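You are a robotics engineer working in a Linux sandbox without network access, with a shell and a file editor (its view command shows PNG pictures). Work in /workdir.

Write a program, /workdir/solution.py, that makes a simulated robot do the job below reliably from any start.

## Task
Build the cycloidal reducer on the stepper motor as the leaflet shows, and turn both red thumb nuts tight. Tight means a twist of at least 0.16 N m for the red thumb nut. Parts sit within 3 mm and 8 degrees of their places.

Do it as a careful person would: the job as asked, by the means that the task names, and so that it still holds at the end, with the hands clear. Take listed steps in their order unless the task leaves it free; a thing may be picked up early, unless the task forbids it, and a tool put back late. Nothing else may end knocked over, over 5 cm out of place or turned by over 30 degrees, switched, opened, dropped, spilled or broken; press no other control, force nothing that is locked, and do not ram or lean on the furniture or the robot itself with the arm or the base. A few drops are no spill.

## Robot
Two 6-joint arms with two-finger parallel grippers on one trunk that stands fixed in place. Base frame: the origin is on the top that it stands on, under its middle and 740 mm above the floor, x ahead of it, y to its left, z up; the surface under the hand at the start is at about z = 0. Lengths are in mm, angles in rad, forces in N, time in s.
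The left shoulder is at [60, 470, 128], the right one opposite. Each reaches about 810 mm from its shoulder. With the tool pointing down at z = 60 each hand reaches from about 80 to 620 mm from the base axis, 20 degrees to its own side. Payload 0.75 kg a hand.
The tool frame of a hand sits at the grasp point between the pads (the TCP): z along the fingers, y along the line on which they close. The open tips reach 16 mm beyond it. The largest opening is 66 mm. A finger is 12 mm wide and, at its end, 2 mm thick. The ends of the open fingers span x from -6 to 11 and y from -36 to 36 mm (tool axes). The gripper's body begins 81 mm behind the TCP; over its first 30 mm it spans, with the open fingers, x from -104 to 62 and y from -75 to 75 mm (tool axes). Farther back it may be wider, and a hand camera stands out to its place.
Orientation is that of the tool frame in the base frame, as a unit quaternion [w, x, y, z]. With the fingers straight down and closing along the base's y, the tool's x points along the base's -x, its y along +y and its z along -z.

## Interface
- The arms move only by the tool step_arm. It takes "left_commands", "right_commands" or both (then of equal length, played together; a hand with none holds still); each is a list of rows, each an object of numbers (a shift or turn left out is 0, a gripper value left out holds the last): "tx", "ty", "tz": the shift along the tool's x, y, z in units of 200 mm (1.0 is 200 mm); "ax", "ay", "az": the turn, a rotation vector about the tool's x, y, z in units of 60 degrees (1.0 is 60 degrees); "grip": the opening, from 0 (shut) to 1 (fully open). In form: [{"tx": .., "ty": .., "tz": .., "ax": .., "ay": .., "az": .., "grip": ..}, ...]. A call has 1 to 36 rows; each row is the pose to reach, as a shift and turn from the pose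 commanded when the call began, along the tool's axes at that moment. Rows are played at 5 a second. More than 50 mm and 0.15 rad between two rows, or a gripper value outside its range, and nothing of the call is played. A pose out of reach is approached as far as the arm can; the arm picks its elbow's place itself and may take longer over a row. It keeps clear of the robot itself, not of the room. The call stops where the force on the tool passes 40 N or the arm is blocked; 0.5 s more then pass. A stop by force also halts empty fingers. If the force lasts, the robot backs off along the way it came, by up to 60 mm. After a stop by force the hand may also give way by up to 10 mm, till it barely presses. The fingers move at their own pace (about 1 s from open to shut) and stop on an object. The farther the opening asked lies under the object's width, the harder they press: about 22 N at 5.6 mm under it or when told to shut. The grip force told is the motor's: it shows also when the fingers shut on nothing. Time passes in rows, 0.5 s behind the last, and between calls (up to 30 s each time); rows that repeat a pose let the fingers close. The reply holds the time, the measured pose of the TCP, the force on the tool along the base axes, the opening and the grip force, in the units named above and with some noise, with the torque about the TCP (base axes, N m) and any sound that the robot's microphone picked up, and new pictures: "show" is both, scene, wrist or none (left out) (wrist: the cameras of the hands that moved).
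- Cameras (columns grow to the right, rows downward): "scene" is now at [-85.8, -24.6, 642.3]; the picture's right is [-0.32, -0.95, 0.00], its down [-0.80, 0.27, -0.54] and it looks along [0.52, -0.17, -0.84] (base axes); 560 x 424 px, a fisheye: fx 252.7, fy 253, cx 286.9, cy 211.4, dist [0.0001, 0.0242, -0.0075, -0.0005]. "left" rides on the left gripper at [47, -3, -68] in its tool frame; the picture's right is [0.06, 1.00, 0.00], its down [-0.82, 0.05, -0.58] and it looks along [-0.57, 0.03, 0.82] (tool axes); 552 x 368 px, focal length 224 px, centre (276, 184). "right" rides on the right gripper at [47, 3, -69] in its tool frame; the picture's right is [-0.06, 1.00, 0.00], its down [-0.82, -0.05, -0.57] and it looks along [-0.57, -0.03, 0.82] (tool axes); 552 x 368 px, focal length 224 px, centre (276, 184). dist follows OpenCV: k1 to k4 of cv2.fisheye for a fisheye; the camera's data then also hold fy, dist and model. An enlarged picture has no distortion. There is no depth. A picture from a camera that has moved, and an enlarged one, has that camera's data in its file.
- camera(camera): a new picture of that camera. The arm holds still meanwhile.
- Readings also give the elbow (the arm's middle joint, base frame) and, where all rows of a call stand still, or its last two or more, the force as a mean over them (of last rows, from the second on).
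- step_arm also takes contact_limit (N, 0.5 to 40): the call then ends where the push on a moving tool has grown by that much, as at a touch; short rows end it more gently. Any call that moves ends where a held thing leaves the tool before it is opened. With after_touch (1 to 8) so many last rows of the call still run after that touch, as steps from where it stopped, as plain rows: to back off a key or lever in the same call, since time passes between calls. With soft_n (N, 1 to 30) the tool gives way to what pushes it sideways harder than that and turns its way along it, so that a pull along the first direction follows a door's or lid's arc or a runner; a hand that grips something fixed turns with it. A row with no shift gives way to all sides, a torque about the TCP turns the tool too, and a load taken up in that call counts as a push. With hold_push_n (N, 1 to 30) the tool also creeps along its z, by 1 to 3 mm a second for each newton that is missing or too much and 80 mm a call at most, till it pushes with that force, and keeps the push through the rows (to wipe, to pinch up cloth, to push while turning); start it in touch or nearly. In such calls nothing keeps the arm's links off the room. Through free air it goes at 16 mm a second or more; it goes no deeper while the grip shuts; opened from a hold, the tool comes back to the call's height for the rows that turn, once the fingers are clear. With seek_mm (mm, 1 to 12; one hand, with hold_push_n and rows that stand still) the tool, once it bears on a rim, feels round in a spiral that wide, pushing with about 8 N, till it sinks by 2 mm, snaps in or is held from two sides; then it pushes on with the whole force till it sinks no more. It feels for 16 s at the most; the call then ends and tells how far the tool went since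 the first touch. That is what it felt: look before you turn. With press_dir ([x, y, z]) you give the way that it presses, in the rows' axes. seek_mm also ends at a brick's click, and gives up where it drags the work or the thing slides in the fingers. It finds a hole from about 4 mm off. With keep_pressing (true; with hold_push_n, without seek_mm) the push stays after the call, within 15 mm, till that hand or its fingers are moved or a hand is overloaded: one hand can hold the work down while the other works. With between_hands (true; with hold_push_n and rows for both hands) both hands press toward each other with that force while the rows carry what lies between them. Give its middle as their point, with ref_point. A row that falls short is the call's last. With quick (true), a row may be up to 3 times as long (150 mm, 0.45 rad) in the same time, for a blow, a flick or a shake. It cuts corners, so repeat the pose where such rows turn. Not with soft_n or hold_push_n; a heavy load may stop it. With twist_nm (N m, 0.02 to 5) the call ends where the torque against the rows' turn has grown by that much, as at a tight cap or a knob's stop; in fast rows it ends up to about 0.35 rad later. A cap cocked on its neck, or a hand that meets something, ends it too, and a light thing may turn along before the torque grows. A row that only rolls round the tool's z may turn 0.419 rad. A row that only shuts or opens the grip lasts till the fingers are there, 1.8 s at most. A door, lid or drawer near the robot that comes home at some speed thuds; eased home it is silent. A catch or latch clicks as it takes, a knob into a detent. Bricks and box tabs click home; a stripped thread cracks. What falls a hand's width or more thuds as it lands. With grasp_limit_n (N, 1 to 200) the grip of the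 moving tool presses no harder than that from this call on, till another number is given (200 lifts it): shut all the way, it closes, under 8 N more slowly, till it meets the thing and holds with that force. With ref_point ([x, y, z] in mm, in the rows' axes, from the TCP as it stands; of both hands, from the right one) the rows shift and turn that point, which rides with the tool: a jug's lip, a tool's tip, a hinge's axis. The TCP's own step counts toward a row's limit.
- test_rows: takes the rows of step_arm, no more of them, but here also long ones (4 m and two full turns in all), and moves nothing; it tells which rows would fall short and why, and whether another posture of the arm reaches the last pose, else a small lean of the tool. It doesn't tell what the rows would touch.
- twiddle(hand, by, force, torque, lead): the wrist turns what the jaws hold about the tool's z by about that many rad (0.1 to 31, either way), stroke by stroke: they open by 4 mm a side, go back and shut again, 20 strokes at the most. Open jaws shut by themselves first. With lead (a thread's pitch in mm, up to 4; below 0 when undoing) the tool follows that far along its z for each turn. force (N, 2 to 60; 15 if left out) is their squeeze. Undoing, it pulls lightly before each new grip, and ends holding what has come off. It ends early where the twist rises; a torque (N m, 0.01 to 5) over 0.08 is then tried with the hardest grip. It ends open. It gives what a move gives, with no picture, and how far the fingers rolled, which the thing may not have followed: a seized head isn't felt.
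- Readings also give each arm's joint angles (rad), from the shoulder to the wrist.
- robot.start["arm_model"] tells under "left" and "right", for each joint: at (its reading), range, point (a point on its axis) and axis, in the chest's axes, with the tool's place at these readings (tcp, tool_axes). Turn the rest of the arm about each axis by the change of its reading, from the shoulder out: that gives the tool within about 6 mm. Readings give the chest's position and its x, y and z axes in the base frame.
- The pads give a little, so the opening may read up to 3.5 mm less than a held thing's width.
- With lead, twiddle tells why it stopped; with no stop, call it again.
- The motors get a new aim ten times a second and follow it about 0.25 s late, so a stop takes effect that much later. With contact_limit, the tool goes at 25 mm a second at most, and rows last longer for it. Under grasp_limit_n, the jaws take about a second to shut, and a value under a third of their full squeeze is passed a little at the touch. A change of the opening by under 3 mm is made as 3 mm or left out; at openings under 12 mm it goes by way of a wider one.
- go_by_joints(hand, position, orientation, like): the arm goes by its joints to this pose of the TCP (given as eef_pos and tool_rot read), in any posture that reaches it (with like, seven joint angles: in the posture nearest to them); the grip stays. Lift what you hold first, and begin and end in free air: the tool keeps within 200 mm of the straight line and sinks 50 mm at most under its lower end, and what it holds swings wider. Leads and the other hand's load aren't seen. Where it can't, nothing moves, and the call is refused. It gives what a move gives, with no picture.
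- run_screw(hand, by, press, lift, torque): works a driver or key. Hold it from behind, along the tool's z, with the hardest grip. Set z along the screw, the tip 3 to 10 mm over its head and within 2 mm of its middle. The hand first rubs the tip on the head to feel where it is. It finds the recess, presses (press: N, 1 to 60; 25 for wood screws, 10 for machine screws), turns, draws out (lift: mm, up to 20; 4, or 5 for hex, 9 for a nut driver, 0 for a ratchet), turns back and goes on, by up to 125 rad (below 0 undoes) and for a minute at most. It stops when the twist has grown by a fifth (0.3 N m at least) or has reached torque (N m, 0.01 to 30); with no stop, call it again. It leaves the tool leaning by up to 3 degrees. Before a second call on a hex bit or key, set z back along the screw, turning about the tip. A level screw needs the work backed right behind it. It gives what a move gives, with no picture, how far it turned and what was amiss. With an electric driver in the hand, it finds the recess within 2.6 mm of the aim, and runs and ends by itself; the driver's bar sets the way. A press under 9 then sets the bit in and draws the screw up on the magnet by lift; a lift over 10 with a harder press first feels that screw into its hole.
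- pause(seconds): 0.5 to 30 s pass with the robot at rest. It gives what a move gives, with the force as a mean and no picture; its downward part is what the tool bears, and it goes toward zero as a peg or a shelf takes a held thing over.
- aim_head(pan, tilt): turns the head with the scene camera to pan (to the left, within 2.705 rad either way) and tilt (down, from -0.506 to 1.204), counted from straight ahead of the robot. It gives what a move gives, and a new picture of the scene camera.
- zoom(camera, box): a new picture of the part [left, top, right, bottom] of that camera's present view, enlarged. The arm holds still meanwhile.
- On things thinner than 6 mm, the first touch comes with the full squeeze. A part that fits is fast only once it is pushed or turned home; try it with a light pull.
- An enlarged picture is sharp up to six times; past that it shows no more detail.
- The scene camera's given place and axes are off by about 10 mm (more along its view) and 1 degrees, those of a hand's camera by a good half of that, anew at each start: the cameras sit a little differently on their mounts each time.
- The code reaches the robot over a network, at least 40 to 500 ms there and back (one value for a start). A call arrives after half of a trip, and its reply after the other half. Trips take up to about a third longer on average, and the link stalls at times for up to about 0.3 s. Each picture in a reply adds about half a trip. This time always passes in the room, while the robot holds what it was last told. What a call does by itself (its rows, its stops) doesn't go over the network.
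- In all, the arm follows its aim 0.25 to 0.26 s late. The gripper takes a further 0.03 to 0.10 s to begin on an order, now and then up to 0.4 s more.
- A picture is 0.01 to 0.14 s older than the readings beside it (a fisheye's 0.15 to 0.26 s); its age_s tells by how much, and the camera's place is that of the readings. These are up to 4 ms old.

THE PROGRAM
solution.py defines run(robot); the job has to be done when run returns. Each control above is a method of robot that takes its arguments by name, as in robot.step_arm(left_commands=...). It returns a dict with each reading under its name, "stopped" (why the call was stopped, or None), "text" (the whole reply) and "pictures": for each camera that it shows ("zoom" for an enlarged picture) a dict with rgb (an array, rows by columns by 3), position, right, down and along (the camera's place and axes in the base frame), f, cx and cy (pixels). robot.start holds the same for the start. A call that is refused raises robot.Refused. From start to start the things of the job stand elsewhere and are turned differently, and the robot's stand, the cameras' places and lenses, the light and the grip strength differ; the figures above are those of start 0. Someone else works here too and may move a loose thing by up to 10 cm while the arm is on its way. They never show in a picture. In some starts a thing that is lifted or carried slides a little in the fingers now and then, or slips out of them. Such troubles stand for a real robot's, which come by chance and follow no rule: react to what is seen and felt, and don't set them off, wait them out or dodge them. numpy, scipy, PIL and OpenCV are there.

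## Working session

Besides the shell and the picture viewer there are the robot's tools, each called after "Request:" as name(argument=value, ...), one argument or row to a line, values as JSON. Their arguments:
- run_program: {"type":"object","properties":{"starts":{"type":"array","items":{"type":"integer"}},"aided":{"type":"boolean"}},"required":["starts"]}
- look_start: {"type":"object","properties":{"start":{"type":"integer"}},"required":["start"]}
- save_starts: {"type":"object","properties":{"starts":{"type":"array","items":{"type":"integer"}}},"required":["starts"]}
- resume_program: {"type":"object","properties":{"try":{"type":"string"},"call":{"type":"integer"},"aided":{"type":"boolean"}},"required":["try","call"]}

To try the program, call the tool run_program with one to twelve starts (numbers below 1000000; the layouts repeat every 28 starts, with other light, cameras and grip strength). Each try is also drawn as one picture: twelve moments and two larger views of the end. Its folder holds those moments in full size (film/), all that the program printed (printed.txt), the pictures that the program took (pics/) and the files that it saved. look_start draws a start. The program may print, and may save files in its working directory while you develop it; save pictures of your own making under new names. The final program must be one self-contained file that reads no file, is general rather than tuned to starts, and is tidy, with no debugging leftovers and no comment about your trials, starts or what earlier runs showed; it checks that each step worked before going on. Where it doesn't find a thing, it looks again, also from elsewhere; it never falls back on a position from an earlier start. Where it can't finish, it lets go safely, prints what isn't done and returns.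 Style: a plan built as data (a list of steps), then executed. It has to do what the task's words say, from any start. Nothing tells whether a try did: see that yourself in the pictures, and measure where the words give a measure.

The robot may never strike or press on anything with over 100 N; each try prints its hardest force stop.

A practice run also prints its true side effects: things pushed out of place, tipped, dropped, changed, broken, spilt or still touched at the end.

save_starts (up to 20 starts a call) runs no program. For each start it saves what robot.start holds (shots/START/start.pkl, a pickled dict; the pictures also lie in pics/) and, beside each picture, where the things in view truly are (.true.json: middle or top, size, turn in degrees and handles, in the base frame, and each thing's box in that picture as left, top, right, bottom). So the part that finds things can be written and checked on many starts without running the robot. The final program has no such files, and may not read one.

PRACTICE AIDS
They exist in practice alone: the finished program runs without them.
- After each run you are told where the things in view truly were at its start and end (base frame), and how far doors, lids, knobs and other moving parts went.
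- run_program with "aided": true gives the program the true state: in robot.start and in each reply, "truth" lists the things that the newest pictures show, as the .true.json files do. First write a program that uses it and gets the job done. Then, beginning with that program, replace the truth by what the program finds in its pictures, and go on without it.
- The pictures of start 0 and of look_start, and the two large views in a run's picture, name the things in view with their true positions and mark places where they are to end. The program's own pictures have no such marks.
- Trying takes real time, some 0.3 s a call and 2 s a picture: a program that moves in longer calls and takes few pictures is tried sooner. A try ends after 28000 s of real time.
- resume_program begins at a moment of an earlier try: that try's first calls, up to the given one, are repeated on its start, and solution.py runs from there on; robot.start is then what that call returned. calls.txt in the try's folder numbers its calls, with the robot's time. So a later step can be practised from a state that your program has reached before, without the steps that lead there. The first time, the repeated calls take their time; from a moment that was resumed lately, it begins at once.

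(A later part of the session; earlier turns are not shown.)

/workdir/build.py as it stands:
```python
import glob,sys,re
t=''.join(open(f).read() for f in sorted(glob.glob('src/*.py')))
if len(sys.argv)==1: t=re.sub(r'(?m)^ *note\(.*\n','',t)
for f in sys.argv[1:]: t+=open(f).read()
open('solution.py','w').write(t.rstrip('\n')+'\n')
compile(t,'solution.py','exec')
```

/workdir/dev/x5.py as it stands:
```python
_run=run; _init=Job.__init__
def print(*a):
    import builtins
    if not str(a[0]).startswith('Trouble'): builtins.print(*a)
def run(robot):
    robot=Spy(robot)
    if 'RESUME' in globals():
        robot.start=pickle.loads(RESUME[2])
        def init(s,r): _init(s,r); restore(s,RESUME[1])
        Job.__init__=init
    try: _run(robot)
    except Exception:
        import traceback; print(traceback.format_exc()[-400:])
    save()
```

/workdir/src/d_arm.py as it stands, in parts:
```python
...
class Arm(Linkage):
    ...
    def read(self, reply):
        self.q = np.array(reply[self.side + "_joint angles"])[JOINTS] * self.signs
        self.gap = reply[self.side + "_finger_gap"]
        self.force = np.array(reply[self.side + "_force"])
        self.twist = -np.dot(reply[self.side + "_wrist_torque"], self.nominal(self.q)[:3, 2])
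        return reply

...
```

```bash
cd /workdir && python3 - <<'E'
s=open('dev/x5.py').read()
s=s.replace("def print(*a):","def print(*a,**k):").replace("if not str(a[0]).startswith('Trouble'): builtins.print(*a)","if k or not str(a[0]).startswith('Trouble'): builtins.print(*a,**k)")
open('dev/x5.py','w').write(s)
E
python3 build.py dev/head.py dev/x5.py; cat src/a_geom.py src/b_shapes.py src/c_vision.py
```

```text
"""Builds the cycloidal reducer on the stepper motor and turns both thumb nuts tight.

The head camera finds the parts.  Everything fine is measured by fitting the parts' edges in the
picture of the working hand, because the arms' own readings are off by millimetres and degrees.
Poses are 4x4 matrices; lengths are in mm, angles in rad.
"""
from collections import namedtuple
from contextlib import suppress
from itertools import islice

import cv2
import numpy as np
from scipy.spatial import ConvexHull
from scipy.spatial.transform import Rotation

TURN = 2 * np.pi
UP = np.array([0.0, 0.0, 1.0])


class Trouble(Exception):
    """An attempt did not work; another one may."""


# ---------------------------------------------------------------- poses

def rot(vector):
    return cv2.Rodrigues(np.asarray(vector, float))[0]


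def rotvec(matrix):
    return Rotation.from_matrix(matrix[:3, :3]).as_rotvec()


def pose(place=(0, 0, 0), turn=(0, 0, 0)):
    """A pose from a place and a rotation matrix or vector."""
    out = np.eye(4)
    out[:3, :3] = turn if np.ndim(turn) == 2 else rot(turn)
    out[:3, 3] = place
    return out


def vector(T):
    return np.r_[T[:3, 3], rotvec(T)]


def spin(angle):
    return pose(turn=(0, 0, angle))


def inv(T):
    return pose(-T[:3, :3].T @ T[:3, 3], T[:3, :3].T)


def carry(T, points):
    return np.asarray(points, float) @ T[:3, :3].T + T[:3, 3]


def unit(v):
    return v / (np.linalg.norm(v, axis=-1, keepdims=True) + 1e-12)


def wrap(angle, period=TURN):
    return (angle + period / 2) % period - period / 2


def azimuth(v):
    return np.arctan2(v[1], v[0])


def heading(T):
    return azimuth(T[:, 0])


def swing(a, b):
    """The shortest rotation that takes direction a to direction b."""
    axis = np.cross(a, b)
    return rot(unit(axis) * np.arctan2(np.linalg.norm(axis), np.dot(a, b)))


def slant(T):
    return np.arccos(np.clip(T[2, 2], -1, 1))


def ring(radius, count):
    angles = np.arange(count) * TURN / count
    return radius * np.c_[np.cos(angles), np.sin(angles)]


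def grid(*axes):
    return np.stack(np.meshgrid(*axes, indexing="ij"), -1).reshape(-1, len(axes)).astype(float)


def span(half, step):
    count = int(round(half / step))
    return np.arange(-count, count + 1) * step


def downward(place, yaw):
    """The tool pose with the fingers straight down and the hand camera looking towards yaw."""
    return pose(place, rot((0, 0, yaw)) @ np.diag([-1.0, 1.0, -1.0]))


# ---------------------------------------------------------------- shapes

class Shape:
    """A part made of upright pieces.

    rods: (x, y, foot z, top z, foot radius, top radius); rims: (x, y, z, radius) circles that show;
    slabs: (outline, foot z, top z); lines: (from, to) marks.  pitch is the spacing of edge points.
    """

    def __init__(self, rods=(), rims=(), slabs=(), lines=(), pitch=1.5, clear=False, outline_only=False):
        self.rods, self.slabs, self.pitch = list(rods), list(slabs), pitch
        self.clear, self.outline_only = clear, outline_only
        self.fixed = []
        for x, y, z, radius in rims:
            arc = ring(radius, max(10, int(TURN * radius / pitch)))
            self.fixed.append((np.c_[arc + (x, y), np.full(len(arc), z)],
                               np.c_[-arc[:, 1], arc[:, 0], np.zeros(len(arc))]))
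        for a, b in np.asarray(lines, float):
            points = np.linspace(a, b, int(np.linalg.norm(b - a) / pitch) + 3)[1:-1]
            self.fixed.append((points, np.tile(b - a, (len(points), 1))))
        self.stencils = []
        for outline, _, _ in self.slabs:
            stencil = np.zeros((800, 800), np.uint8)
            cv2.fillPoly(stencil, [np.round(outline * 5 + 400).astype(np.int32)], 1)
            self.stencils.append((cv2.distanceTransform(1 - stencil, cv2.DIST_L2, 3)
                                  - cv2.distanceTransform(stencil, cv2.DIST_L2, 3)) / 5)

    def edges(self, eye):
        """Points and directions of the edges that an eye at this place sees."""
        pieces = list(self.fixed)
        for x, y, z0, z1, r0, r1 in self.rods:
            towards = eye[:2] - (x, y)
            taper = (r1 - r0) / (z1 - z0)
            cosine = (r0 + taper * (eye[2] - z0)) / (np.hypot(*towards) + 1e-9)
            count = int((z1 - z0) / self.pitch)
            if abs(cosine) < 0.9 and count > 1:
                part = (np.arange(count) + 0.5) / count
                for side in (1, -1):
                    angle = np.arctan2(towards[1], towards[0]) + side * np.arccos(cosine)
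                    out = np.array([np.cos(angle), np.sin(angle)])
                    pieces.append((np.c_[(x, y) + (r0 + (r1 - r0) * part)[:, None] * out, z0 + (z1 - z0) * part],
                                   np.tile([*(taper * out), 1], (count, 1))))
        for outline, z0, z1 in self.slabs:
            along = np.roll(outline, -1, 0) - outline
            middle = outline + along / 2
            near = ((eye[:2] - middle) * np.c_[along[:, 1], -along[:, 0]]).sum(1) > 0
            for z, keep in ((z0, near), (z1, ~near | (not self.outline_only))):
                pieces.append((np.c_[middle[keep], np.full(keep.sum(), z)], np.c_[along[keep], np.zeros(keep.sum())]))
        points, directions = (np.vstack(column) for column in zip(*pieces))
        seen = ~self.hides(points, eye, -0.08)
        return points[seen], unit(directions[seen])

    def hides(self, points, eye, margin):
        """Which of the points this shape, grown by margin, hides from the eye."""
        ray = eye - points
        hidden = np.zeros(len(points), bool)
        for x, y, z0, z1, r0, r1 in self.rods:
            enter = np.maximum((z0 - margin - points[:, 2]) / ray[:, 2], 0)
            leave = (z1 + margin - points[:, 2]) / ray[:, 2]
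            off = points[:, :2] - (x, y)
            t = np.clip(-(off * ray[:, :2]).sum(1) / ((ray[:, :2] ** 2).sum(1) + 1e-9), enter, np.maximum(enter, leave))
            radius = np.interp(points[:, 2] + t * ray[:, 2], (z0, z1), (r0, r1))
            hidden |= (leave > enter) & (np.linalg.norm(off + t[:, None] * ray[:, :2], axis=1) < radius + margin)
        for (_, z0, z1), stencil in zip(self.slabs, self.stencils):
            for z in () if self.clear else (z0 + 0.1, (z0 + z1) / 2, z1 - 0.1):
                t = (z - points[:, 2]) / ray[:, 2]
                cell = np.clip(np.round((points[:, :2] + t[:, None] * ray[:, :2]) * 5 + 400), 0, 799).astype(int)
                hidden |= (t > 0) & (stencil[cell[:, 1], cell[:, 0]] < (margin if margin > 0 else -0.3))
        return hidden


class Hull:
    """A convex body."""

    def __init__(self, corners):
        self.planes = ConvexHull(corners).equations

    def hides(self, points, eye, margin):
        depth = points @ self.planes[:, :3].T + self.planes[:, 3] - margin
        rate = (eye - points) @ self.planes[:, :3].T + 1e-9
        t = -depth / rate
        return np.where(rate < 0, t, 0).max(1).clip(0) < np.where(rate > 0, t, 1).min(1).clip(None, 1)


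def eared_outline(radius):
    """The outline of the motor's plate and of the cover: a circle with two ears on the y axis."""
    angles = np.linspace(0, 1.04, 25)
    quarter = [radius * np.c_[np.cos(angles), np.sin(angles)]]
    for corner, count in (((12.77, 61.04), 11), ((6.9, 66.81), 4), ((0, 66.81), 3)):
        quarter.append(np.linspace(quarter[-1][-1], corner, count + 1)[1:])
    quarter = np.vstack(quarter)
    half = np.vstack([quarter[:-1], quarter[:0:-1] * (-1, 1)])
    return np.vstack([half, -half])


def lobed_outline():
    """The disc's cycloid, with a lobe on the x axis."""
    t = np.arange(144) * TURN / 144
    path = PIN_CIRCLE * np.exp(1j * t) + CAM_OFFSET * np.exp(7j * t)
    normal = PIN_CIRCLE * np.exp(1j * t) + 7 * CAM_OFFSET * np.exp(7j * t)
    edge = path - 7.0 * normal / abs(normal)
    return np.c_[edge.real, edge.imag]


# The motor's frame has its origin on the shaft, in the plate's top face, and its x axis through pin 0.
PLATE_HEIGHT = 60.0
PIN_CIRCLE, CAM_OFFSET = 38.0, 3.0
PINS = ring(PIN_CIRCLE, 7)
POSTS = np.array([[0.0, 56.0], [0.0, -56.0]])
HOLES = ring(21.0, 6)
PIN_TOP, CAM_TOP, SHAFT_TOP, POST_TOP, STUD_TOP = 17.9, 19.0, 33.9, 25.9, 37.9

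MOTOR = Shape(
    rods=[rod for x, y in PINS for rod in ((x, y, 0, 16.2, 3, 3), (x, y, 16.2, PIN_TOP, 3, 2.06))]
    + [rod for x, y in POSTS for rod in ((x, y, 0, POST_TOP, 6, 6), (x, y, POST_TOP, 36, 2.92, 2.92),
                                         (x, y, 36, STUD_TOP, 2.92, 1.94))]
    + [(CAM_OFFSET, 0, 0, 17.55, 8, 8), (CAM_OFFSET, 0, 17.55, CAM_TOP, 8, 7.27),
       (0, 0, CAM_TOP, 32, 4, 4), (0, 0, 32, SHAFT_TOP, 4, 3.05)],
    rims=[rim for x, y in PINS for rim in ((x, y, 0, 3), (x, y, PIN_TOP, 2.06))]
    + [rim for x, y in POSTS for rim in ((x, y, 0, 6), (x, y, POST_TOP, 6), (x, y, STUD_TOP, 1.94))]
    + [(CAM_OFFSET, 0, 0, 8), (CAM_OFFSET, 0, CAM_TOP, 7.27), (0, 0, SHAFT_TOP, 3.05)],
    slabs=[(eared_outline(48.74), -5.58, -0.65)], outline_only=True)
ROLLER = Shape(rods=[(0, 0, 0.3, 15.7, 6.45, 6.45)], rims=[(0, 0, 0.3, 6.45), (0, 0, 15.7, 6.45), (0, 0, 15.7, 3.6)], pitch=0.5)
NUT = Shape(rods=[(0, 0, 0, 4, 8.3, 8.3), (0, 0, 4, 13, 10.75, 10.75)],
            rims=[(0, 0, 0, 8.3), (0, 0, 4, 10.75), (0, 0, 13, 10.75), (0, 0, 13, 3.3)], pitch=0.6)
DISC = Shape(rods=[(0, 0, 9.8, 20, 13, 13)], slabs=[(lobed_outline(), 0, 9.8)],
             rims=[(0, 0, 20, 13), (0, 0, 20, 8.64)] + [(x, y, 9.8, 6.93) for x, y in HOLES])
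FLANGE = Shape(rods=[(0, 0, 17, 22, 27, 27), (0, 0, 22, 47, 12, 12)] + [(x, y, 0, 17, 3.2, 3.2) for x, y in HOLES],
               rims=[(0, 0, 17, 27), (0, 0, 22, 27), (0, 0, 22, 12), (0, 0, 47, 12), (0, 0, 47, 4.73)]
               + [(x, y, 0, 3.2) for x, y in HOLES], pitch=1.0)
COVER = Shape(rods=[(0, 0, 4, 15.75, 18.7, 18.7)], slabs=[(eared_outline(47), 0, 4)], clear=True, pitch=1.0,
              rims=[(0, 0, 4, 18.7), (0, 0, 15.75, 18.7), (0, 0, 15.75, 12.7)] + [(x, y, 4, 3.8) for x, y in POSTS])

# The leaflet's frame has its origin in the middle of its lower edge; z runs up the sheet, which leans back.
SHEET_LEAN, SHEET_HALF, SHEET_TOP = 0.5, 210.0, 300.0
SHEET = Shape(lines=[((0, -SHEET_HALF, z), (0, SHEET_HALF, z)) for z in (0, 10, 141)]
              + [((0, y, 10), (0, y, 271)) for y in (-SHEET_HALF, -200, -100, 0, 100, 200, SHEET_HALF)], pitch=6)

# The tool's frame has its z axis along the fingers; their tips are TIP_REACH beyond its origin.
TIP_REACH, TIP_MIDDLE = 16.0, 3.3


def fingertips(gap):
    """The edges of the fingertips that stand out in the hand's picture, in the tool's frame."""
    outer, near, far = np.array([[4.81, 2.64, 0], [4.81, -0.1, 0], [-4.81, -0.1, 0]]) + (TIP_MIDDLE, gap / 2, TIP_REACH)
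    lines = np.array([(outer, outer + (6.15, 13.14, -30)), (near, far), (far, far + (-10.59, 3.03, -30))])
    return Shape(lines=np.vstack([lines, lines * (1, -1, 1)]), pitch=1.0)


def finger_corners(gap, heights):
    """Points round one finger at these heights above its tip."""
    h, along, across = grid(heights, np.linspace(0, 1, 5), (0, 1)).T
    back = np.interp(h, (0, 70, 86), (-4.8, -31, -31))
    front = np.interp(h, (0, 48, 60, 86), (4.8, 14.7, 25, 25))
    inner, outer = np.interp(h, (0, 30, 86), (0, 3, 3)), np.interp(h, (0, 48, 86), (2.6, 23.6, 24.5))
    return np.c_[TIP_MIDDLE + back + (front - back) * along, gap / 2 + inner + (outer - inner) * across, TIP_REACH - h]


def finger_hulls(gap):
    pieces = [finger_corners(gap, heights) for heights in ((0, 30, 48), (48, 60, 70, 76))]
    return [Hull(corners * (1, side, 1)) for corners in pieces for side in (1, -1)]


def hand_points(gap):
    """Points on the fingers, their rail, the cameras and the wrist."""
    finger = finger_corners(gap, np.r_[0:40:4, 40:86:9])
    boxes = [grid(np.linspace(*xs, nx), np.linspace(-y, y, ny), TIP_REACH - np.array(heights))
             for xs, nx, y, ny, heights in (((-36, 35), 6, 79, 12, (84, 122)), ((35, 68), 3, 14, 3, (80, 112)),
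                                            ((-116, -36), 7, 26, 4, (105, 158)), ((-42, 42), 3, 42, 3, (170, 235)))]
    return np.vstack([finger, finger * (1, -1, 1), *boxes])

# ---------------------------------------------------------------- pictures

class View:
    """One picture with its camera."""

    def __init__(self, picture):
        self.picture = picture
        self.rgb = np.asarray(picture["rgb"])
        axes = np.c_[picture["right"], picture["down"], picture["along"]]
        self.given = self.pose = pose(picture["position"], Rotation.from_matrix(axes).as_matrix())
        self.f = picture["f"]
        self.centre = np.array([picture["cx"], picture["cy"]]) - 0.5
        self.size = np.array(self.rgb.shape[1::-1])
        self.tone = self.rgb.astype(np.float32)
        self.fields, self.colours = {}, None

    def project(self, points):
        """Pixels of points in the camera's frame."""
        flat = points[..., :2] / np.maximum(points[..., 2:], 1e-3)
        if self.picture.get("model") == "fisheye":
            radius = np.linalg.norm(flat, axis=-1, keepdims=True) + 1e-9
            angle = np.arctan(radius)
            flat = flat / radius * angle * np.polyval([*self.picture["dist"][::-1], 1], angle ** 2)
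        return flat * self.f + self.centre

    def rays(self, pixels):
        flat = (np.asarray(pixels, float) - self.centre) / self.f
        return np.concatenate([flat, np.ones_like(flat[..., :1])], -1)

    def shows(self, pixels, border=3):
        return ((pixels > border) & (pixels < self.size - 1 - border)).all(-1)

    def box(self, points, aspect=1.0):
        """A box, at most sixfold enlarged, round these points of the world."""
        pixels = self.project(carry(inv(self.pose), points)) + 0.5
        half = max(np.ptp(pixels[:, 0]) / aspect, np.ptp(pixels[:, 1]), self.size[1] / 6) / 2 * np.array([aspect, 1])
        middle = (pixels.min(0) + pixels.max(0)) / 2
        return np.round(np.r_[np.maximum(middle - half, 0), np.minimum(middle + half, self.size)]).astype(int).tolist()

    def patches(self, hues, least_colour=0.42):
        """The pixels of each strongly coloured patch whose hue, in degrees, lies in this range."""
        if self.colours is None:
            smooth = cv2.GaussianBlur(self.tone, (0, 0), 1.0)
            light = smooth.sum(2)
            self.colours = cv2.split(cv2.cvtColor(smooth / np.median(smooth[light >= np.median(light)], 0), cv2.COLOR_RGB2HSV))
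        hue, colour, value = self.colours
        mask = ((hue - hues[0]) % 360 < hues[1] - hues[0]) & (colour > least_colour) & (value > 0.15)
        count, labels = cv2.connectedComponents(cv2.morphologyEx(mask.astype(np.uint8), cv2.MORPH_OPEN, np.ones((2, 2))))
        return [np.argwhere(labels == label)[:, ::-1] - 0.5 for label in range(1, count)]

    def ground(self, pixels, height=0.0):
        """Where the lines of sight through these pixels reach this height."""
        rays = self.rays(pixels) @ self.pose[:3, :3].T
        return self.pose[:3, 3] + rays * (height - self.pose[2, 3]) / np.minimum(rays[..., 2:], -1e-3)

    def field(self, blur):
        """How clearly an edge runs through each pixel, with its doubled angle, as two channels."""
        if blur not in self.fields:
            smooth = cv2.GaussianBlur(self.tone, (0, 0), 1.0)
            gx, gy = cv2.Sobel(smooth, -1, 1, 0) / 8, cv2.Sobel(smooth, -1, 0, 1) / 8
            xx, yy, xy = (gx * gx).sum(2), (gy * gy).sum(2), (gx * gy).sum(2)
            field = np.dstack([xx - yy, 2 * xy]) / (xx + yy + 6 * np.median(xx + yy) + 0.5)[..., None]
            self.fields[blur] = cv2.GaussianBlur(field, (0, 0), blur)
        return self.fields[blur]

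    def outline(self, shape, T, blockers=()):
        """The shape's edge points in sight at pose T, with their pixels and their normals in the picture."""
        points, directions = shape.edges(inv(T)[:3, 3])
        seen = np.ones(len(points), bool)
        for body, B, margin in blockers:
            seen &= ~body.hides(carry(inv(B) @ T, points), inv(B)[:3, 3], margin)
        points, directions = points[seen], directions[seen]
        pixels = self.project(carry(T, points))
        along = unit(self.project(carry(T, points + 0.01 * directions)) - pixels)
        return points, pixels, np.c_[along[:, 1], -along[:, 0]]

    def scan(self, shape, T, shifts, blockers=(), blur=1.5, most=260):
        """How well the picture's edges match the shape at T after each of these shifts."""
        points, _, normals = self.outline(shape, T, blockers)
        every = max(1, len(points) // most)
        points, normals = carry(T, points[::every]), normals[::every]
        doubled = np.c_[normals[:, 0] ** 2 - normals[:, 1] ** 2, 2 * normals[:, 0] * normals[:, 1]].astype(np.float32)
        scores = np.zeros(len(shifts))
        for first in range(0, len(shifts) if len(points) else 0, 4000):
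            pixels = self.project(points + shifts[first:first + 4000, None]).astype(np.float32)
            found = cv2.remap(self.field(blur), pixels, None, cv2.INTER_LINEAR)
            scores[first:first + 4000] = (found * doubled).sum(2).mean(1)
        return scores

    def nearest_edges(self, pixels, normals, reach):
        """For each pixel, how far along its normal an edge lies, and how clear that edge is (0 to 1)."""
        steps = np.arange(-reach - 1, reach + 1.01, 0.5)
        line = pixels[:, None] + steps[:, None] * normals[:, None]
        across = np.c_[-normals[:, 1], normals[:, 0]][:, None]
        profile = np.mean([cv2.remap(self.tone, (line + k * across).astype(np.float32), None, cv2.INTER_LINEAR,
                                     borderMode=cv2.BORDER_REPLICATE) for k in (-1.5, -0.5, 0.5, 1.5)], 0)
        slope, steps = np.linalg.norm(profile[:, 4:] - profile[:, :-4], axis=2), steps[2:-2]
        peak = np.zeros(slope.shape, bool)
        peak[:, 1:-1] = (slope[:, 1:-1] >= slope[:, 2:]) & (slope[:, 1:-1] > slope[:, :-2])
        merit = peak * slope ** 0.7 * np.exp(-0.5 * (steps / (0.6 * reach)) ** 2)
        best, row = np.clip(merit.argmax(1), 1, len(steps) - 2), np.arange(len(pixels))
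        before, at, after = slope[row, best - 1], slope[row, best], slope[row, best + 1]
        offset = steps[best] + 0.25 * np.clip((before - after) / np.minimum(before - 2 * at + after, -1e-6), -2, 2)
        return offset, np.clip((at - 4) / 14, 0, 1) * peak[row, best]

    def fit(self, shape, T, blockers=(), spread=(5, 5, 5, 0.1, 0.1, 0.1), reaches=(7, 5, 3.5, 2.5, 2, 2), prior=None):
        """Moves the shape from pose T onto the picture's edges.

        spread tells how far the pose may be from the prior one, along and about the shape's own axes.
        """
        prior = T if prior is None else prior
        stiffness = np.diag(1 / np.square(spread))
        for reach in reaches:
            points, pixels, normals = self.outline(shape, T, blockers)
            inside = self.shows(pixels)
            if inside.sum() < 12:
                return Fit(T, 0.0, 0, np.diag(np.square(spread)))
            points, pixels, normals = points[inside], pixels[inside], normals[inside]
            offset, clarity = self.nearest_edges(pixels, normals, reach)
            goal = pixels + offset[:, None] * normals
            for _ in range(3):
                seen = carry(T, points)
                miss = ((self.project(seen) - goal) * normals).sum(1)
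                pull = np.c_[normals, -(normals * seen[:, :2]).sum(1) / seen[:, 2]] * (self.f / seen[:, 2:]) @ T[:3, :3]
                jacobian = np.c_[pull, np.cross(points, pull)]
                weight = clarity / (1 + (miss / (reach / 4)) ** 2) ** 2 / (reach / 3) ** 2
                away = inv(prior) @ T
                information = jacobian.T @ (jacobian * weight[:, None]) + stiffness
                step = -np.linalg.solve(information, jacobian.T @ (weight * miss)
                                        + stiffness @ np.r_[away[:3, 3], rotvec(away)])
                T = T @ pose(step[:3], step[3:])
        hits = (np.minimum(clarity * 3, 1) * (abs(miss) < 0.9)).sum()
        return Fit(T, hits / len(points), hits, np.linalg.inv(information))

    def search(self, shape, T, blockers=(), far=(8, 8, 8), turns=(0,), spread=(5, 5, 5, 0.1, 0.1, 0.1), tries=3):
        """The best fit within far of pose T (along the shape's own axes), also turned about its axis."""
        step = max(2.5 * T[2, 3] / self.f, max(far) / 16)
        blur = round(max(1.5, 0.6 * step * self.f / T[2, 3]), 0)
        sight = unit(T[:3, 3])
        axes = swing(UP, sight)
        reach = np.linalg.norm(axes.T @ T[:3, :3] * far, axis=1)
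        shifts = grid(span(reach[0], step), span(reach[1], step), span(reach[2], 2.5 * step)) @ axes.T
        shifts = shifts[(np.square(shifts @ T[:3, :3] / (np.array(far) + step)).sum(1)) <= 1]
        starts = []
        for turn in turns:
            scores = self.scan(shape, T @ spin(turn), shifts, blockers, blur)
            for _ in range(tries):
                best = scores.argmax()
                starts.append((scores[best], pose(shifts[best]) @ T @ spin(turn)))
                scores[np.linalg.norm(shifts - shifts[best], axis=1) < 3.5 * step] = -1
        starts.sort(key=lambda start: -start[0])
        fits = [self.fit(shape, S, blockers, spread) for _, S in starts[:tries]]
        return max(fits, key=lambda fit: fit.hits * fit.share)


class Fit:
    """A pose in the camera's frame, the share and number of edge points that agree, and its covariance."""

    def __init__(self, T, share, hits, covariance):
        self.T, self.share, self.hits, self.covariance = T, share, hits, covariance

    def doubt(self, point=(0, 0, 0)):
        """How unsure the sideways place of this point of the shape is."""
        jacobian = np.c_[np.eye(3), np.cross(np.eye(3), point).T][:2]
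        return np.sqrt(np.trace(jacobian @ self.covariance @ jacobian.T))
```

```bash
cd /workdir && cat src/d_arm.py src/e_bench.py
```

```text
# ---------------------------------------------------------------- arms

JOINTS = [0, 1, 3, 4, 5, 6]
JOINT_AXES = np.eye(3)[[2, 1, 1, 2, 1, 2]]
STICKY = np.array([True, True, True, False, False, True])       # joints that rest while their command does
FULL_GAP = 66.0
LEAST_BEND = 0.25       # of the elbow
ROOM_BEHIND = 45.0      # how far the upper arm may swing out sideways behind its shoulder


class Linkage:
    """The geometry of one arm, and what its pictures have told about its errors.

    The errors are the shoulder's shift (3), the joints' offsets (6), their sag (3), and the
    camera's shift (3) and turn (3) on its mount.
    """

    def __init__(self, start, side):
        model = start["arm_model"][side]
        shoulder, elbow, wrist = np.array(model["point"])[[1, 3, 5]]
        self.shoulder = shoulder + start["chest position"]
        self.limits = np.array(model["range"])[JOINTS] + (0.08, -0.08)
        self.upper, self.fore, self.hand = np.linalg.norm([elbow - shoulder, wrist - elbow, model["tcp"] - wrist], axis=1)
        self.signs = np.where(JOINT_AXES[:, 2], np.sign(model["axis"][0][2]), 1)
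        q = np.array(model["at"])[JOINTS] * self.signs
        upper = rot(-q[1] * JOINT_AXES[1]) @ rot(-q[0] * UP) @ (elbow - shoulder)
        self.crank = np.arctan2(upper[0], upper[2])
        self.links = np.array([0 * UP, upper * (1, 0, 1), self.fore * UP, 0 * UP, self.hand * UP, 0 * UP])
        self.given_mount = inv(self.nominal(q)) @ View(start["pictures"][side]).pose
        self.forget()

    def forget(self):
        self.errors = np.zeros(18)
        self.doubt = np.diag(np.square([12, 12, 2] + [0.035] * 6 + [0.008] * 3 + [8] * 3 + [0.012] * 3))

    def nominal(self, q):
        """The tool's pose as the robot reckons it."""
        place, axes = self.shoulder, np.eye(3)
        for angle, axis, link in zip(q, JOINT_AXES, self.links):
            axes = axes @ rot(angle * axis)
            place = place + axes @ link
        return pose(place, axes)

    def loads(self, q):
        """In proportion to the weight that the shoulder, the elbow and the wrist bear."""
        upper, fore, hand = np.sin([q[1] + self.crank, q[1] + q[2], q[1] + q[2] + q[4]])
        return np.array([upper + 0.6 * fore + 0.2 * hand, fore + 0.35 * hand, hand])

    def deflection(self, q, errors):
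        deflection = errors[3:9].copy()
        deflection[[1, 2, 4]] += errors[9:12] * self.loads(q)
        return deflection

    def tool(self, q, errors=None):
        """Where the tool truly is at these joint readings."""
        errors = self.errors if errors is None else errors
        return pose(errors[:3]) @ self.nominal(q + self.deflection(q, errors))

    def mount(self, errors=None):
        """The camera's pose in the tool's frame."""
        errors = self.errors if errors is None else errors
        return pose(errors[12:15]) @ self.given_mount @ pose(turn=errors[15:18])

    def posture(self, T):
        """The joint readings for tool pose T, and how far the reach keeps the tool from it."""
        wrist = T[:3, 3] - self.hand * T[:3, 2] - self.shoulder - self.errors[:3]
        bearing, radius, height = np.arctan2(wrist[1], wrist[0]), np.hypot(*wrist[:2]), wrist[2]
        back = self.crank - np.arcsin(min(0.6, ROOM_BEHIND / self.upper / (abs(np.sin(bearing)) + 1e-6)))
        nearest = self.upper * np.sin(back) + np.sqrt(max(self.fore ** 2 - (height - self.upper * np.cos(back)) ** 2, 0))
        longest = abs(self.upper + self.fore * np.exp(1j * LEAST_BEND))
        reached = np.clip(radius, nearest, np.sqrt(max(longest ** 2 - height ** 2, 0)))
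        bend = np.arccos(np.clip((reached ** 2 + height ** 2 - self.upper ** 2 - self.fore ** 2)
                                 / (2 * self.upper * self.fore), -1, 1))
        lean = np.arctan2(reached, height) - np.angle(self.upper + self.fore * np.exp(1j * bend))
        rest = (rot(bearing * UP) @ rot((lean + bend) * JOINT_AXES[1])).T @ T[:3, :3]
        q = np.array([bearing, lean - self.crank, bend + self.crank, np.arctan2(rest[1, 2], rest[0, 2]),
                      np.arccos(np.clip(rest[2, 2], -1, 1)), np.arctan2(rest[2, 1], -rest[2, 0])])
        q -= self.deflection(q - self.deflection(q, self.errors), self.errors)
        within = np.clip(q, *self.limits.T)
        return within, abs(radius - reached) + self.hand * abs(within - q).max()

    def learn(self, miss, noise):
        """A Kalman step that shrinks miss(errors).  It is not taken if the miss is absurd; tells whether it was."""
        errors = self.errors
        for _ in range(2):
            now = miss(errors)
            jacobian = np.array([miss(errors + 1e-4 * nudge) - now for nudge in np.eye(18)]).T / 1e-4
            surprise = now + jacobian @ (self.errors - errors)
            weight = np.linalg.inv(jacobian @ self.doubt @ jacobian.T + noise)
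            gain = self.doubt @ jacobian.T @ weight
            errors = self.errors - gain @ surprise
        if surprise @ weight @ surprise > 60:
            return False
        self.errors, self.doubt = errors, self.doubt - gain @ jacobian @ self.doubt
        return True


class Arm(Linkage):
    """One arm, steered joint by joint.

    A joint stays put until its command leads it far enough to overcome friction and gravity.  These
    leads, one for each sense, are added to the commands and refined by every free move.
    """

    def __init__(self, robot, side):
        super().__init__(robot.start, side)
        self.robot, self.side = robot, side
        self.read(robot.start)
        self.aim, self.in_step = self.q.copy(), False
        self.opening = FULL_GAP
        self.leads = np.array([[-4.5, -28, -16, -1, -1, -5], [4.5, -6, -1, 1, 1, 5]]) * 1e-3

    def read(self, reply):
        self.q = np.array(reply[self.side + "_joint angles"])[JOINTS] * self.signs
        self.gap = reply[self.side + "_finger_gap"]
        self.force = np.array(reply[self.side + "_force"])
        self.twist = -np.dot(reply[self.side + "_wrist_torque"], self.nominal(self.q)[:3, 2])
        return reply

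    def here(self):
        return self.tool(self.q)

    def eye(self):
        return self.here() @ self.mount()

    def ask(self, control, **arguments):
        try:
            return getattr(self.robot, control)(**arguments)
        except self.robot.Refused as refusal:
            raise Trouble("the %s arm refused to move: %s" % (self.side, refusal))

    def jump(self, q):
        """Goes to q in one go through free air; after that the commanded pose is known exactly."""
        T = self.nominal(q)
        x, y, z, w = Rotation.from_matrix(T[:3, :3]).as_quat().tolist()
        self.read(self.ask("go_by_joints", hand=self.side, position=T[:3, 3].tolist(), orientation=[w, x, y, z],
                           like=np.insert(q * self.signs, 2, 0).tolist()))
        self.aim, self.in_step = q.copy(), True

    def play(self, aims):
        """Commands these joint angles, one set a row."""
        rows, start = [], inv(self.nominal(self.aim))
        for aim in aims:
            step = start @ self.nominal(aim)
            values = [*step[:3, 3] / 200, *rotvec(step) / (np.pi / 3), self.opening / FULL_GAP]
            rows.append(dict(zip(("tx", "ty", "tz", "ax", "ay", "az", "grip"), map(float, values))))
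        reply = self.read(self.ask("step_arm", **{self.side + "_commands": rows}))
        self.aim, self.in_step = np.array(aims[-1]), self.in_step and not reply["stopped"]

    def regain_step(self):
        """After a stop the commanded pose is only roughly known; this sets it to where the arm is."""
        if not self.in_step:
            self.jump(self.q + self.lead(self.q, np.zeros(6)))

    def grip(self, opening):
        self.opening = float(np.clip(opening, 0, FULL_GAP))
        self.play([self.aim] * 2)

    def follow(self, corners, pace=30.0, learn=True):
        """Drives the joints straight from corner to corner, by at most pace mm a row."""
        path = [self.q]
        for corner in corners:
            probes = [self.nominal(q) for q in np.linspace(path[-1], corner, 5)]
            steps = [inv(a) @ b for a, b in zip(probes, probes[1:])]
            count = max(max(np.linalg.norm(step[:3, 3]) / pace, np.linalg.norm(rotvec(step)) / 0.125) for step in steps)
            path += list(np.linspace(path[-1], corner, int(4 * count) + 2)[1:])
        path = np.array(path)
        aims, senses = [self.aim], np.zeros(6)
        for before, q in zip(path, path[1:]):
            senses = np.where(abs(q - before) > 1e-4, np.sign(q - before), senses) * (np.ptp(path, axis=0) > 0.0011)
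            aims.append(np.where((senses == 0) & STICKY, aims[-1], q + self.lead(q, senses)))
        aims = aims[1:] + aims[-1:] * (2 if len(aims) > 5 else 1)
        for first in range(0, len(aims), 24):
            self.play(aims[first:first + 24])
            behind = self.nominal(path[min(first + 24, len(path) - 1)]) - self.nominal(self.q)
            if not self.in_step or np.linalg.norm(behind[:2, 3]) > 15:
                self.in_step = False
                raise Trouble("the %s arm was held up on its way" % self.side)
        if learn:
            short = np.clip(path[-1] - self.q, -0.012, 0.012)
            stuck = abs(self.q - path[0]) < 0.0025
            for row, sense in enumerate((-1, 1)):
                self.leads[row] += short * np.where(STICKY, (senses == sense) * np.where(stuck, 0.7, 0.35), 0.15)

    def lead(self, q, senses):
        """How far the commands have to lead the joints; lifting the shoulder takes more at long reach."""
        leads = self.leads.copy()
        leads[0, 1] *= 0.14 + 0.86 * self.loads(q)[0]
        return leads.mean(0) + senses * (leads[1] - leads[0]) / 2

    def glide(self, T, learn=True):
        """Moves the tool along a straight line to pose T."""
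        start = self.here()
        step = inv(start) @ T
        parts = np.linspace(0, 1, int(np.linalg.norm(step[:3, 3]) / 12) + 2)[1:]
        self.follow([self.posture(start @ pose(step[:3, 3] * part, rotvec(step) * part))[0] for part in parts],
                    12.0, learn)

    def steer(self, point, targets, rolls, depth=0.0, learn=False):
        """Leads a point of the tool's frame through targets of one height, as exactly as the arm can.

        The wrist aims it and takes these rolls, and the shoulder alone lowers it; the stickier joints stay
        as they are.  The shoulder goes on by depth, so that the point sinks in or else presses lightly.
        """
        q, used, corners = self.q.copy(), [1, 3, 4], []
        for target, roll in zip(targets, rolls):
            q[5] = roll
            for _ in range(2):
                now = carry(self.tool(q), point)
                jacobian = np.array([carry(self.tool(q + 1e-4 * np.eye(6)[joint]), point) - now for joint in used]).T / 1e-4
                q[used] += np.linalg.solve(jacobian, target - now)
            corners.append(q.copy())
        corners = np.array(corners[:1] + corners)
        drop = (self.q[1] - q[1]) * jacobian[2, 0] + depth
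        corners[:, 1] = self.q[1]
        corners[1:, 1] -= drop / jacobian[2, 0] * (abs(drop) > 1)
        self.follow(corners, pace=6.0, learn=learn)


# ---------------------------------------------------------------- the bench

class Kind:
    """One sort of part.

    hues: its colour; width and hold: how wide it is where the fingers take it, and how high over its
    foot their tips are then; period: the turn that maps it onto itself (0 if it is round);
    bulk: upright cylinders (x, y, radius, top z) that enclose it.
    """

    def __init__(self, name, shape, count, hues, width, hold, period, bulk):
        self.name, self.shape, self.count, self.hues = name, shape, count, hues
        self.width, self.hold, self.period, self.bulk = width, hold, period, np.array(bulk, float)
        self.radius, self.height = self.bulk[0, 2], self.bulk[:, 3].max()
        self.middle = np.array([0, 0, self.height / 2])
        self.points = np.vstack([np.c_[ring(r, int(r) + 4) + (x, y), np.zeros(int(r) + 4)] for x, y, r, _ in bulk])

    def square(self, T, yaw):
        """The yaw nearest to this one at which the fingers may meet two of the hub's eight flats."""
        if not self.period:
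            return yaw
        step = TURN / np.lcm(8, round(TURN / self.period))
        return yaw + wrap(heading(T) + step / 2 - yaw, step)


ROLLERS = Kind("roller", ROLLER, 7, (30, 48), 13, 6.0, 0, [(0, 0, 6.5, 16)])
DISCS = Kind("lobed disc", DISC, 1, (10, 29), 26, 12.5, TURN / 6, [(0, 0, 34, 10), (0, 0, 13, 20)])
FLANGES = Kind("output flange", FLANGE, 1, (205, 235), 24, 33.0, TURN / 6, [(0, 0, 27, 22), (0, 0, 12, 47)])
COVERS = Kind("cover", COVER, 1, None, 38, 7.0, TURN / 2, [(0, 0, 47, 4), (0, 0, 19, 16)] + [(0, y, 17, 4) for y in (50, -50)])
NUTS = Kind("red thumb nut", NUT, 2, (-15, 9), 22, 4.5, 0, [(0, 0, 11, 13)])
KINDS = (ROLLERS, DISCS, FLANGES, COVERS, NUTS)

MOTOR_BULK = np.array([(0, 0, 49, 0), (0, 50, 18, 0), (0, -50, 18, 0)]
                      + [(x, y, 29, 8 - PLATE_HEIGHT) for x, y in grid((-35, 0, 35), (-35, 0, 35))]
                      + [(x, y, radius, top) for x, y, _, top, radius, _ in MOTOR.rods])
ROBOT_BULK = np.array([(0, 0, 55, 700), (60, 470, 105, 40), (60, -470, 105, 40), (60, 470, 65, 170), (60, -470, 65, 170)])
LINE_HUES = (48, 64)
LOOSE, FITTED, TIGHTENED = range(3)


class Part:
    """A part, its pose, and the stage that it has reached."""

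    def __init__(self, kind, T):
        self.kind, self.pose, self.stage = kind, T, LOOSE
        self.off = np.eye(4)        # how a fitted part lies off its place, in the motor's frame

    def middle(self):
        return carry(self.pose, self.kind.middle)


def stand(T, bulk):
    """Upright cylinders given in frame T, in the world."""
    tops = carry(T, bulk[:, [0, 1, 3]])
    return np.c_[tops[:, :2], bulk[:, 2], tops[:, 2]]


class Bench:
    """What is known about the table: the motor, the leaflet, the line that bounds this kit, and the parts."""

    def __init__(self):
        self.motor, self.sheet, self.border = None, None, None
        self.parts = []

    def loose(self, kind):
        return [part for part in self.parts if part.kind is kind and part.stage == LOOSE]

    def missing(self):
        return [kind for kind in KINDS if sum(part.kind is kind for part in self.parts) < kind.count]

    def beyond_line(self, points):
        """How far the points lie on the other kit's side of the yellow line."""
        return points[..., 1] - np.polyval(self.border, points[..., 0])

    def on_sheet(self, eye, points, margin=12):
        """Which of the points lie behind or on the leaflet, seen from the eye."""
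        eye, points = carry(inv(self.sheet), eye), carry(inv(self.sheet), points)
        hit = eye + (points - eye) * eye[0] / (eye[0] - points[..., :1])
        return (points[..., 0] > 0) & (abs(hit[..., 1]) < SHEET_HALF + margin) & (hit[..., 2] < SHEET_TOP + margin)

    def room(self, points, ignore=None):
        """The least distance from the points to anything that stands on the table."""
        posts = np.vstack([ROBOT_BULK, stand(self.motor, MOTOR_BULK)]
                          + [stand(part.pose, part.kind.bulk) for part in self.parts if part is not ignore])
        beside = np.hypot(points[:, None, 0] - posts[:, 0], points[:, None, 1] - posts[:, 1]) - posts[:, 2]
        before, across, up = carry(inv(self.sheet), points).T
        leaflet = np.max([-before, abs(across) - SHEET_HALF, up - SHEET_TOP], 0)
        other_kit = np.maximum(35 - self.beyond_line(points), np.minimum(-before - 70, points[:, 2] - 45))
        return min(np.maximum(beside, points[:, None, 2] - posts[:, 3]).min(), leaflet.min(), other_kit.min())

    def find_sheet(self, view):
        """Finds the leaflet, which stands behind the motor."""
        shifts = grid(np.arange(-150, 150, 3), span(240, 3), [0])
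        best = (-1, None)
        for yaw in span(0.2, 0.025):
            guess = pose((self.motor[0, 3] + 230, 0, 0), (0, 0, yaw)) @ pose(turn=(0, SHEET_LEAN, 0))
            scores = view.scan(SHEET, inv(view.pose) @ guess, shifts @ view.pose[:3, :3], blur=2.0, most=120)
            best = max(best, (scores.max(), pose(shifts[scores.argmax()]) @ guess), key=lambda entry: entry[0])
        self.sheet = best[1]
        return best[0]

    def find_border(self, view):
        """Finds the yellow line between this kit and the next one."""
        points = view.ground(max(view.patches(LINE_HUES, 0.3), key=len, default=np.zeros((0, 2))))
        found = len(points) > 100 and np.ptp(points[:, 0]) > 150
        self.border = np.polyfit(points[:, 0], points[:, 1], 1) if found else np.array([0, 420.0])

    def spot(self, view, kind):
        """The places of the loose parts of this kind that the picture shows by their colour, clearest first."""
        eye, found = view.pose[:3, 3], []
        for pixels in view.patches(kind.hues):
            middle = view.ground(pixels.mean(0), kind.height / 2)
            depth = carry(inv(view.pose), middle)[2]
            share = len(pixels) * (depth / view.f) ** 2 / (np.pi * kind.radius ** 2)
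            fitted = any(kind.shape.hides(carry(inv(part.pose), [middle]), carry(inv(part.pose), eye), 5)[0]
                         for part in self.parts if part.stage > LOOSE and part.kind is kind)
            if (0.2 < share < 4 and depth < 900 and self.beyond_line(middle) < 10 and not fitted
                    and not self.on_sheet(eye, middle) and view.shows(pixels, 1).all()):
                found.append((share, middle * (1, 1, 0)))
        return [place for _, place in sorted(found, key=lambda entry: -entry[0])]

    def knows(self, kind, place):
        return any(np.linalg.norm(part.pose[:2, 3] - place[:2]) < kind.radius + 14 for part in self.loose(kind))

    def notice(self, view, within):
        """Adds the coloured parts that the picture shows and that are not known yet."""
        for kind in KINDS:
            for place in self.spot(view, kind)[:kind.count] if kind.hues else ():
                if not self.knows(kind, place) and np.linalg.norm((place - view.pose[:3, 3])[:2]) < within:
                    self.parts.append(Part(kind, pose(place)))

    def notice_cover(self, views):
        if COVERS in self.missing():
            share, T = max(map(self.find_cover, views), key=lambda found: found[0])
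            if share > 0.6:
                self.parts.append(Part(COVERS, pose(T[:3, 3] * (1, 1, 0), (0, 0, heading(T)))))

    def find_cover(self, view):
        """The best fit of the clear cover anywhere on the table in this picture, with its pose."""
        eye, camera = view.pose[:3, 3], inv(view.pose)
        centre = view.ground(view.size / 2)
        places = centre + grid(span(330, 3), span(330, 3), [0])
        places = places[view.shows(view.project(carry(camera, places)), 10) & ~self.on_sheet(eye, places)
                        & (self.beyond_line(places) < 0) & (np.linalg.norm(places - self.motor[:3, 3], axis=1) > 100)]
        scores = view.scan(COVER, camera @ pose(centre), (places - centre) @ camera[:3, :3].T, blur=2.0, most=130)
        fits = []
        for _ in range(4):
            place = places[scores.argmax()]
            scores[np.linalg.norm(places - place, axis=1) < 30] = -1
            fits.append(view.search(COVER, camera @ pose(place), far=(5, 5, 1), turns=np.arange(16) * np.pi / 16,
                                    spread=(5, 5, 3, 0.01, 0.01, 0.2), tries=1))
        best = max(fits, key=lambda fit: fit.share)
        return best.share, view.pose @ best.T
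```

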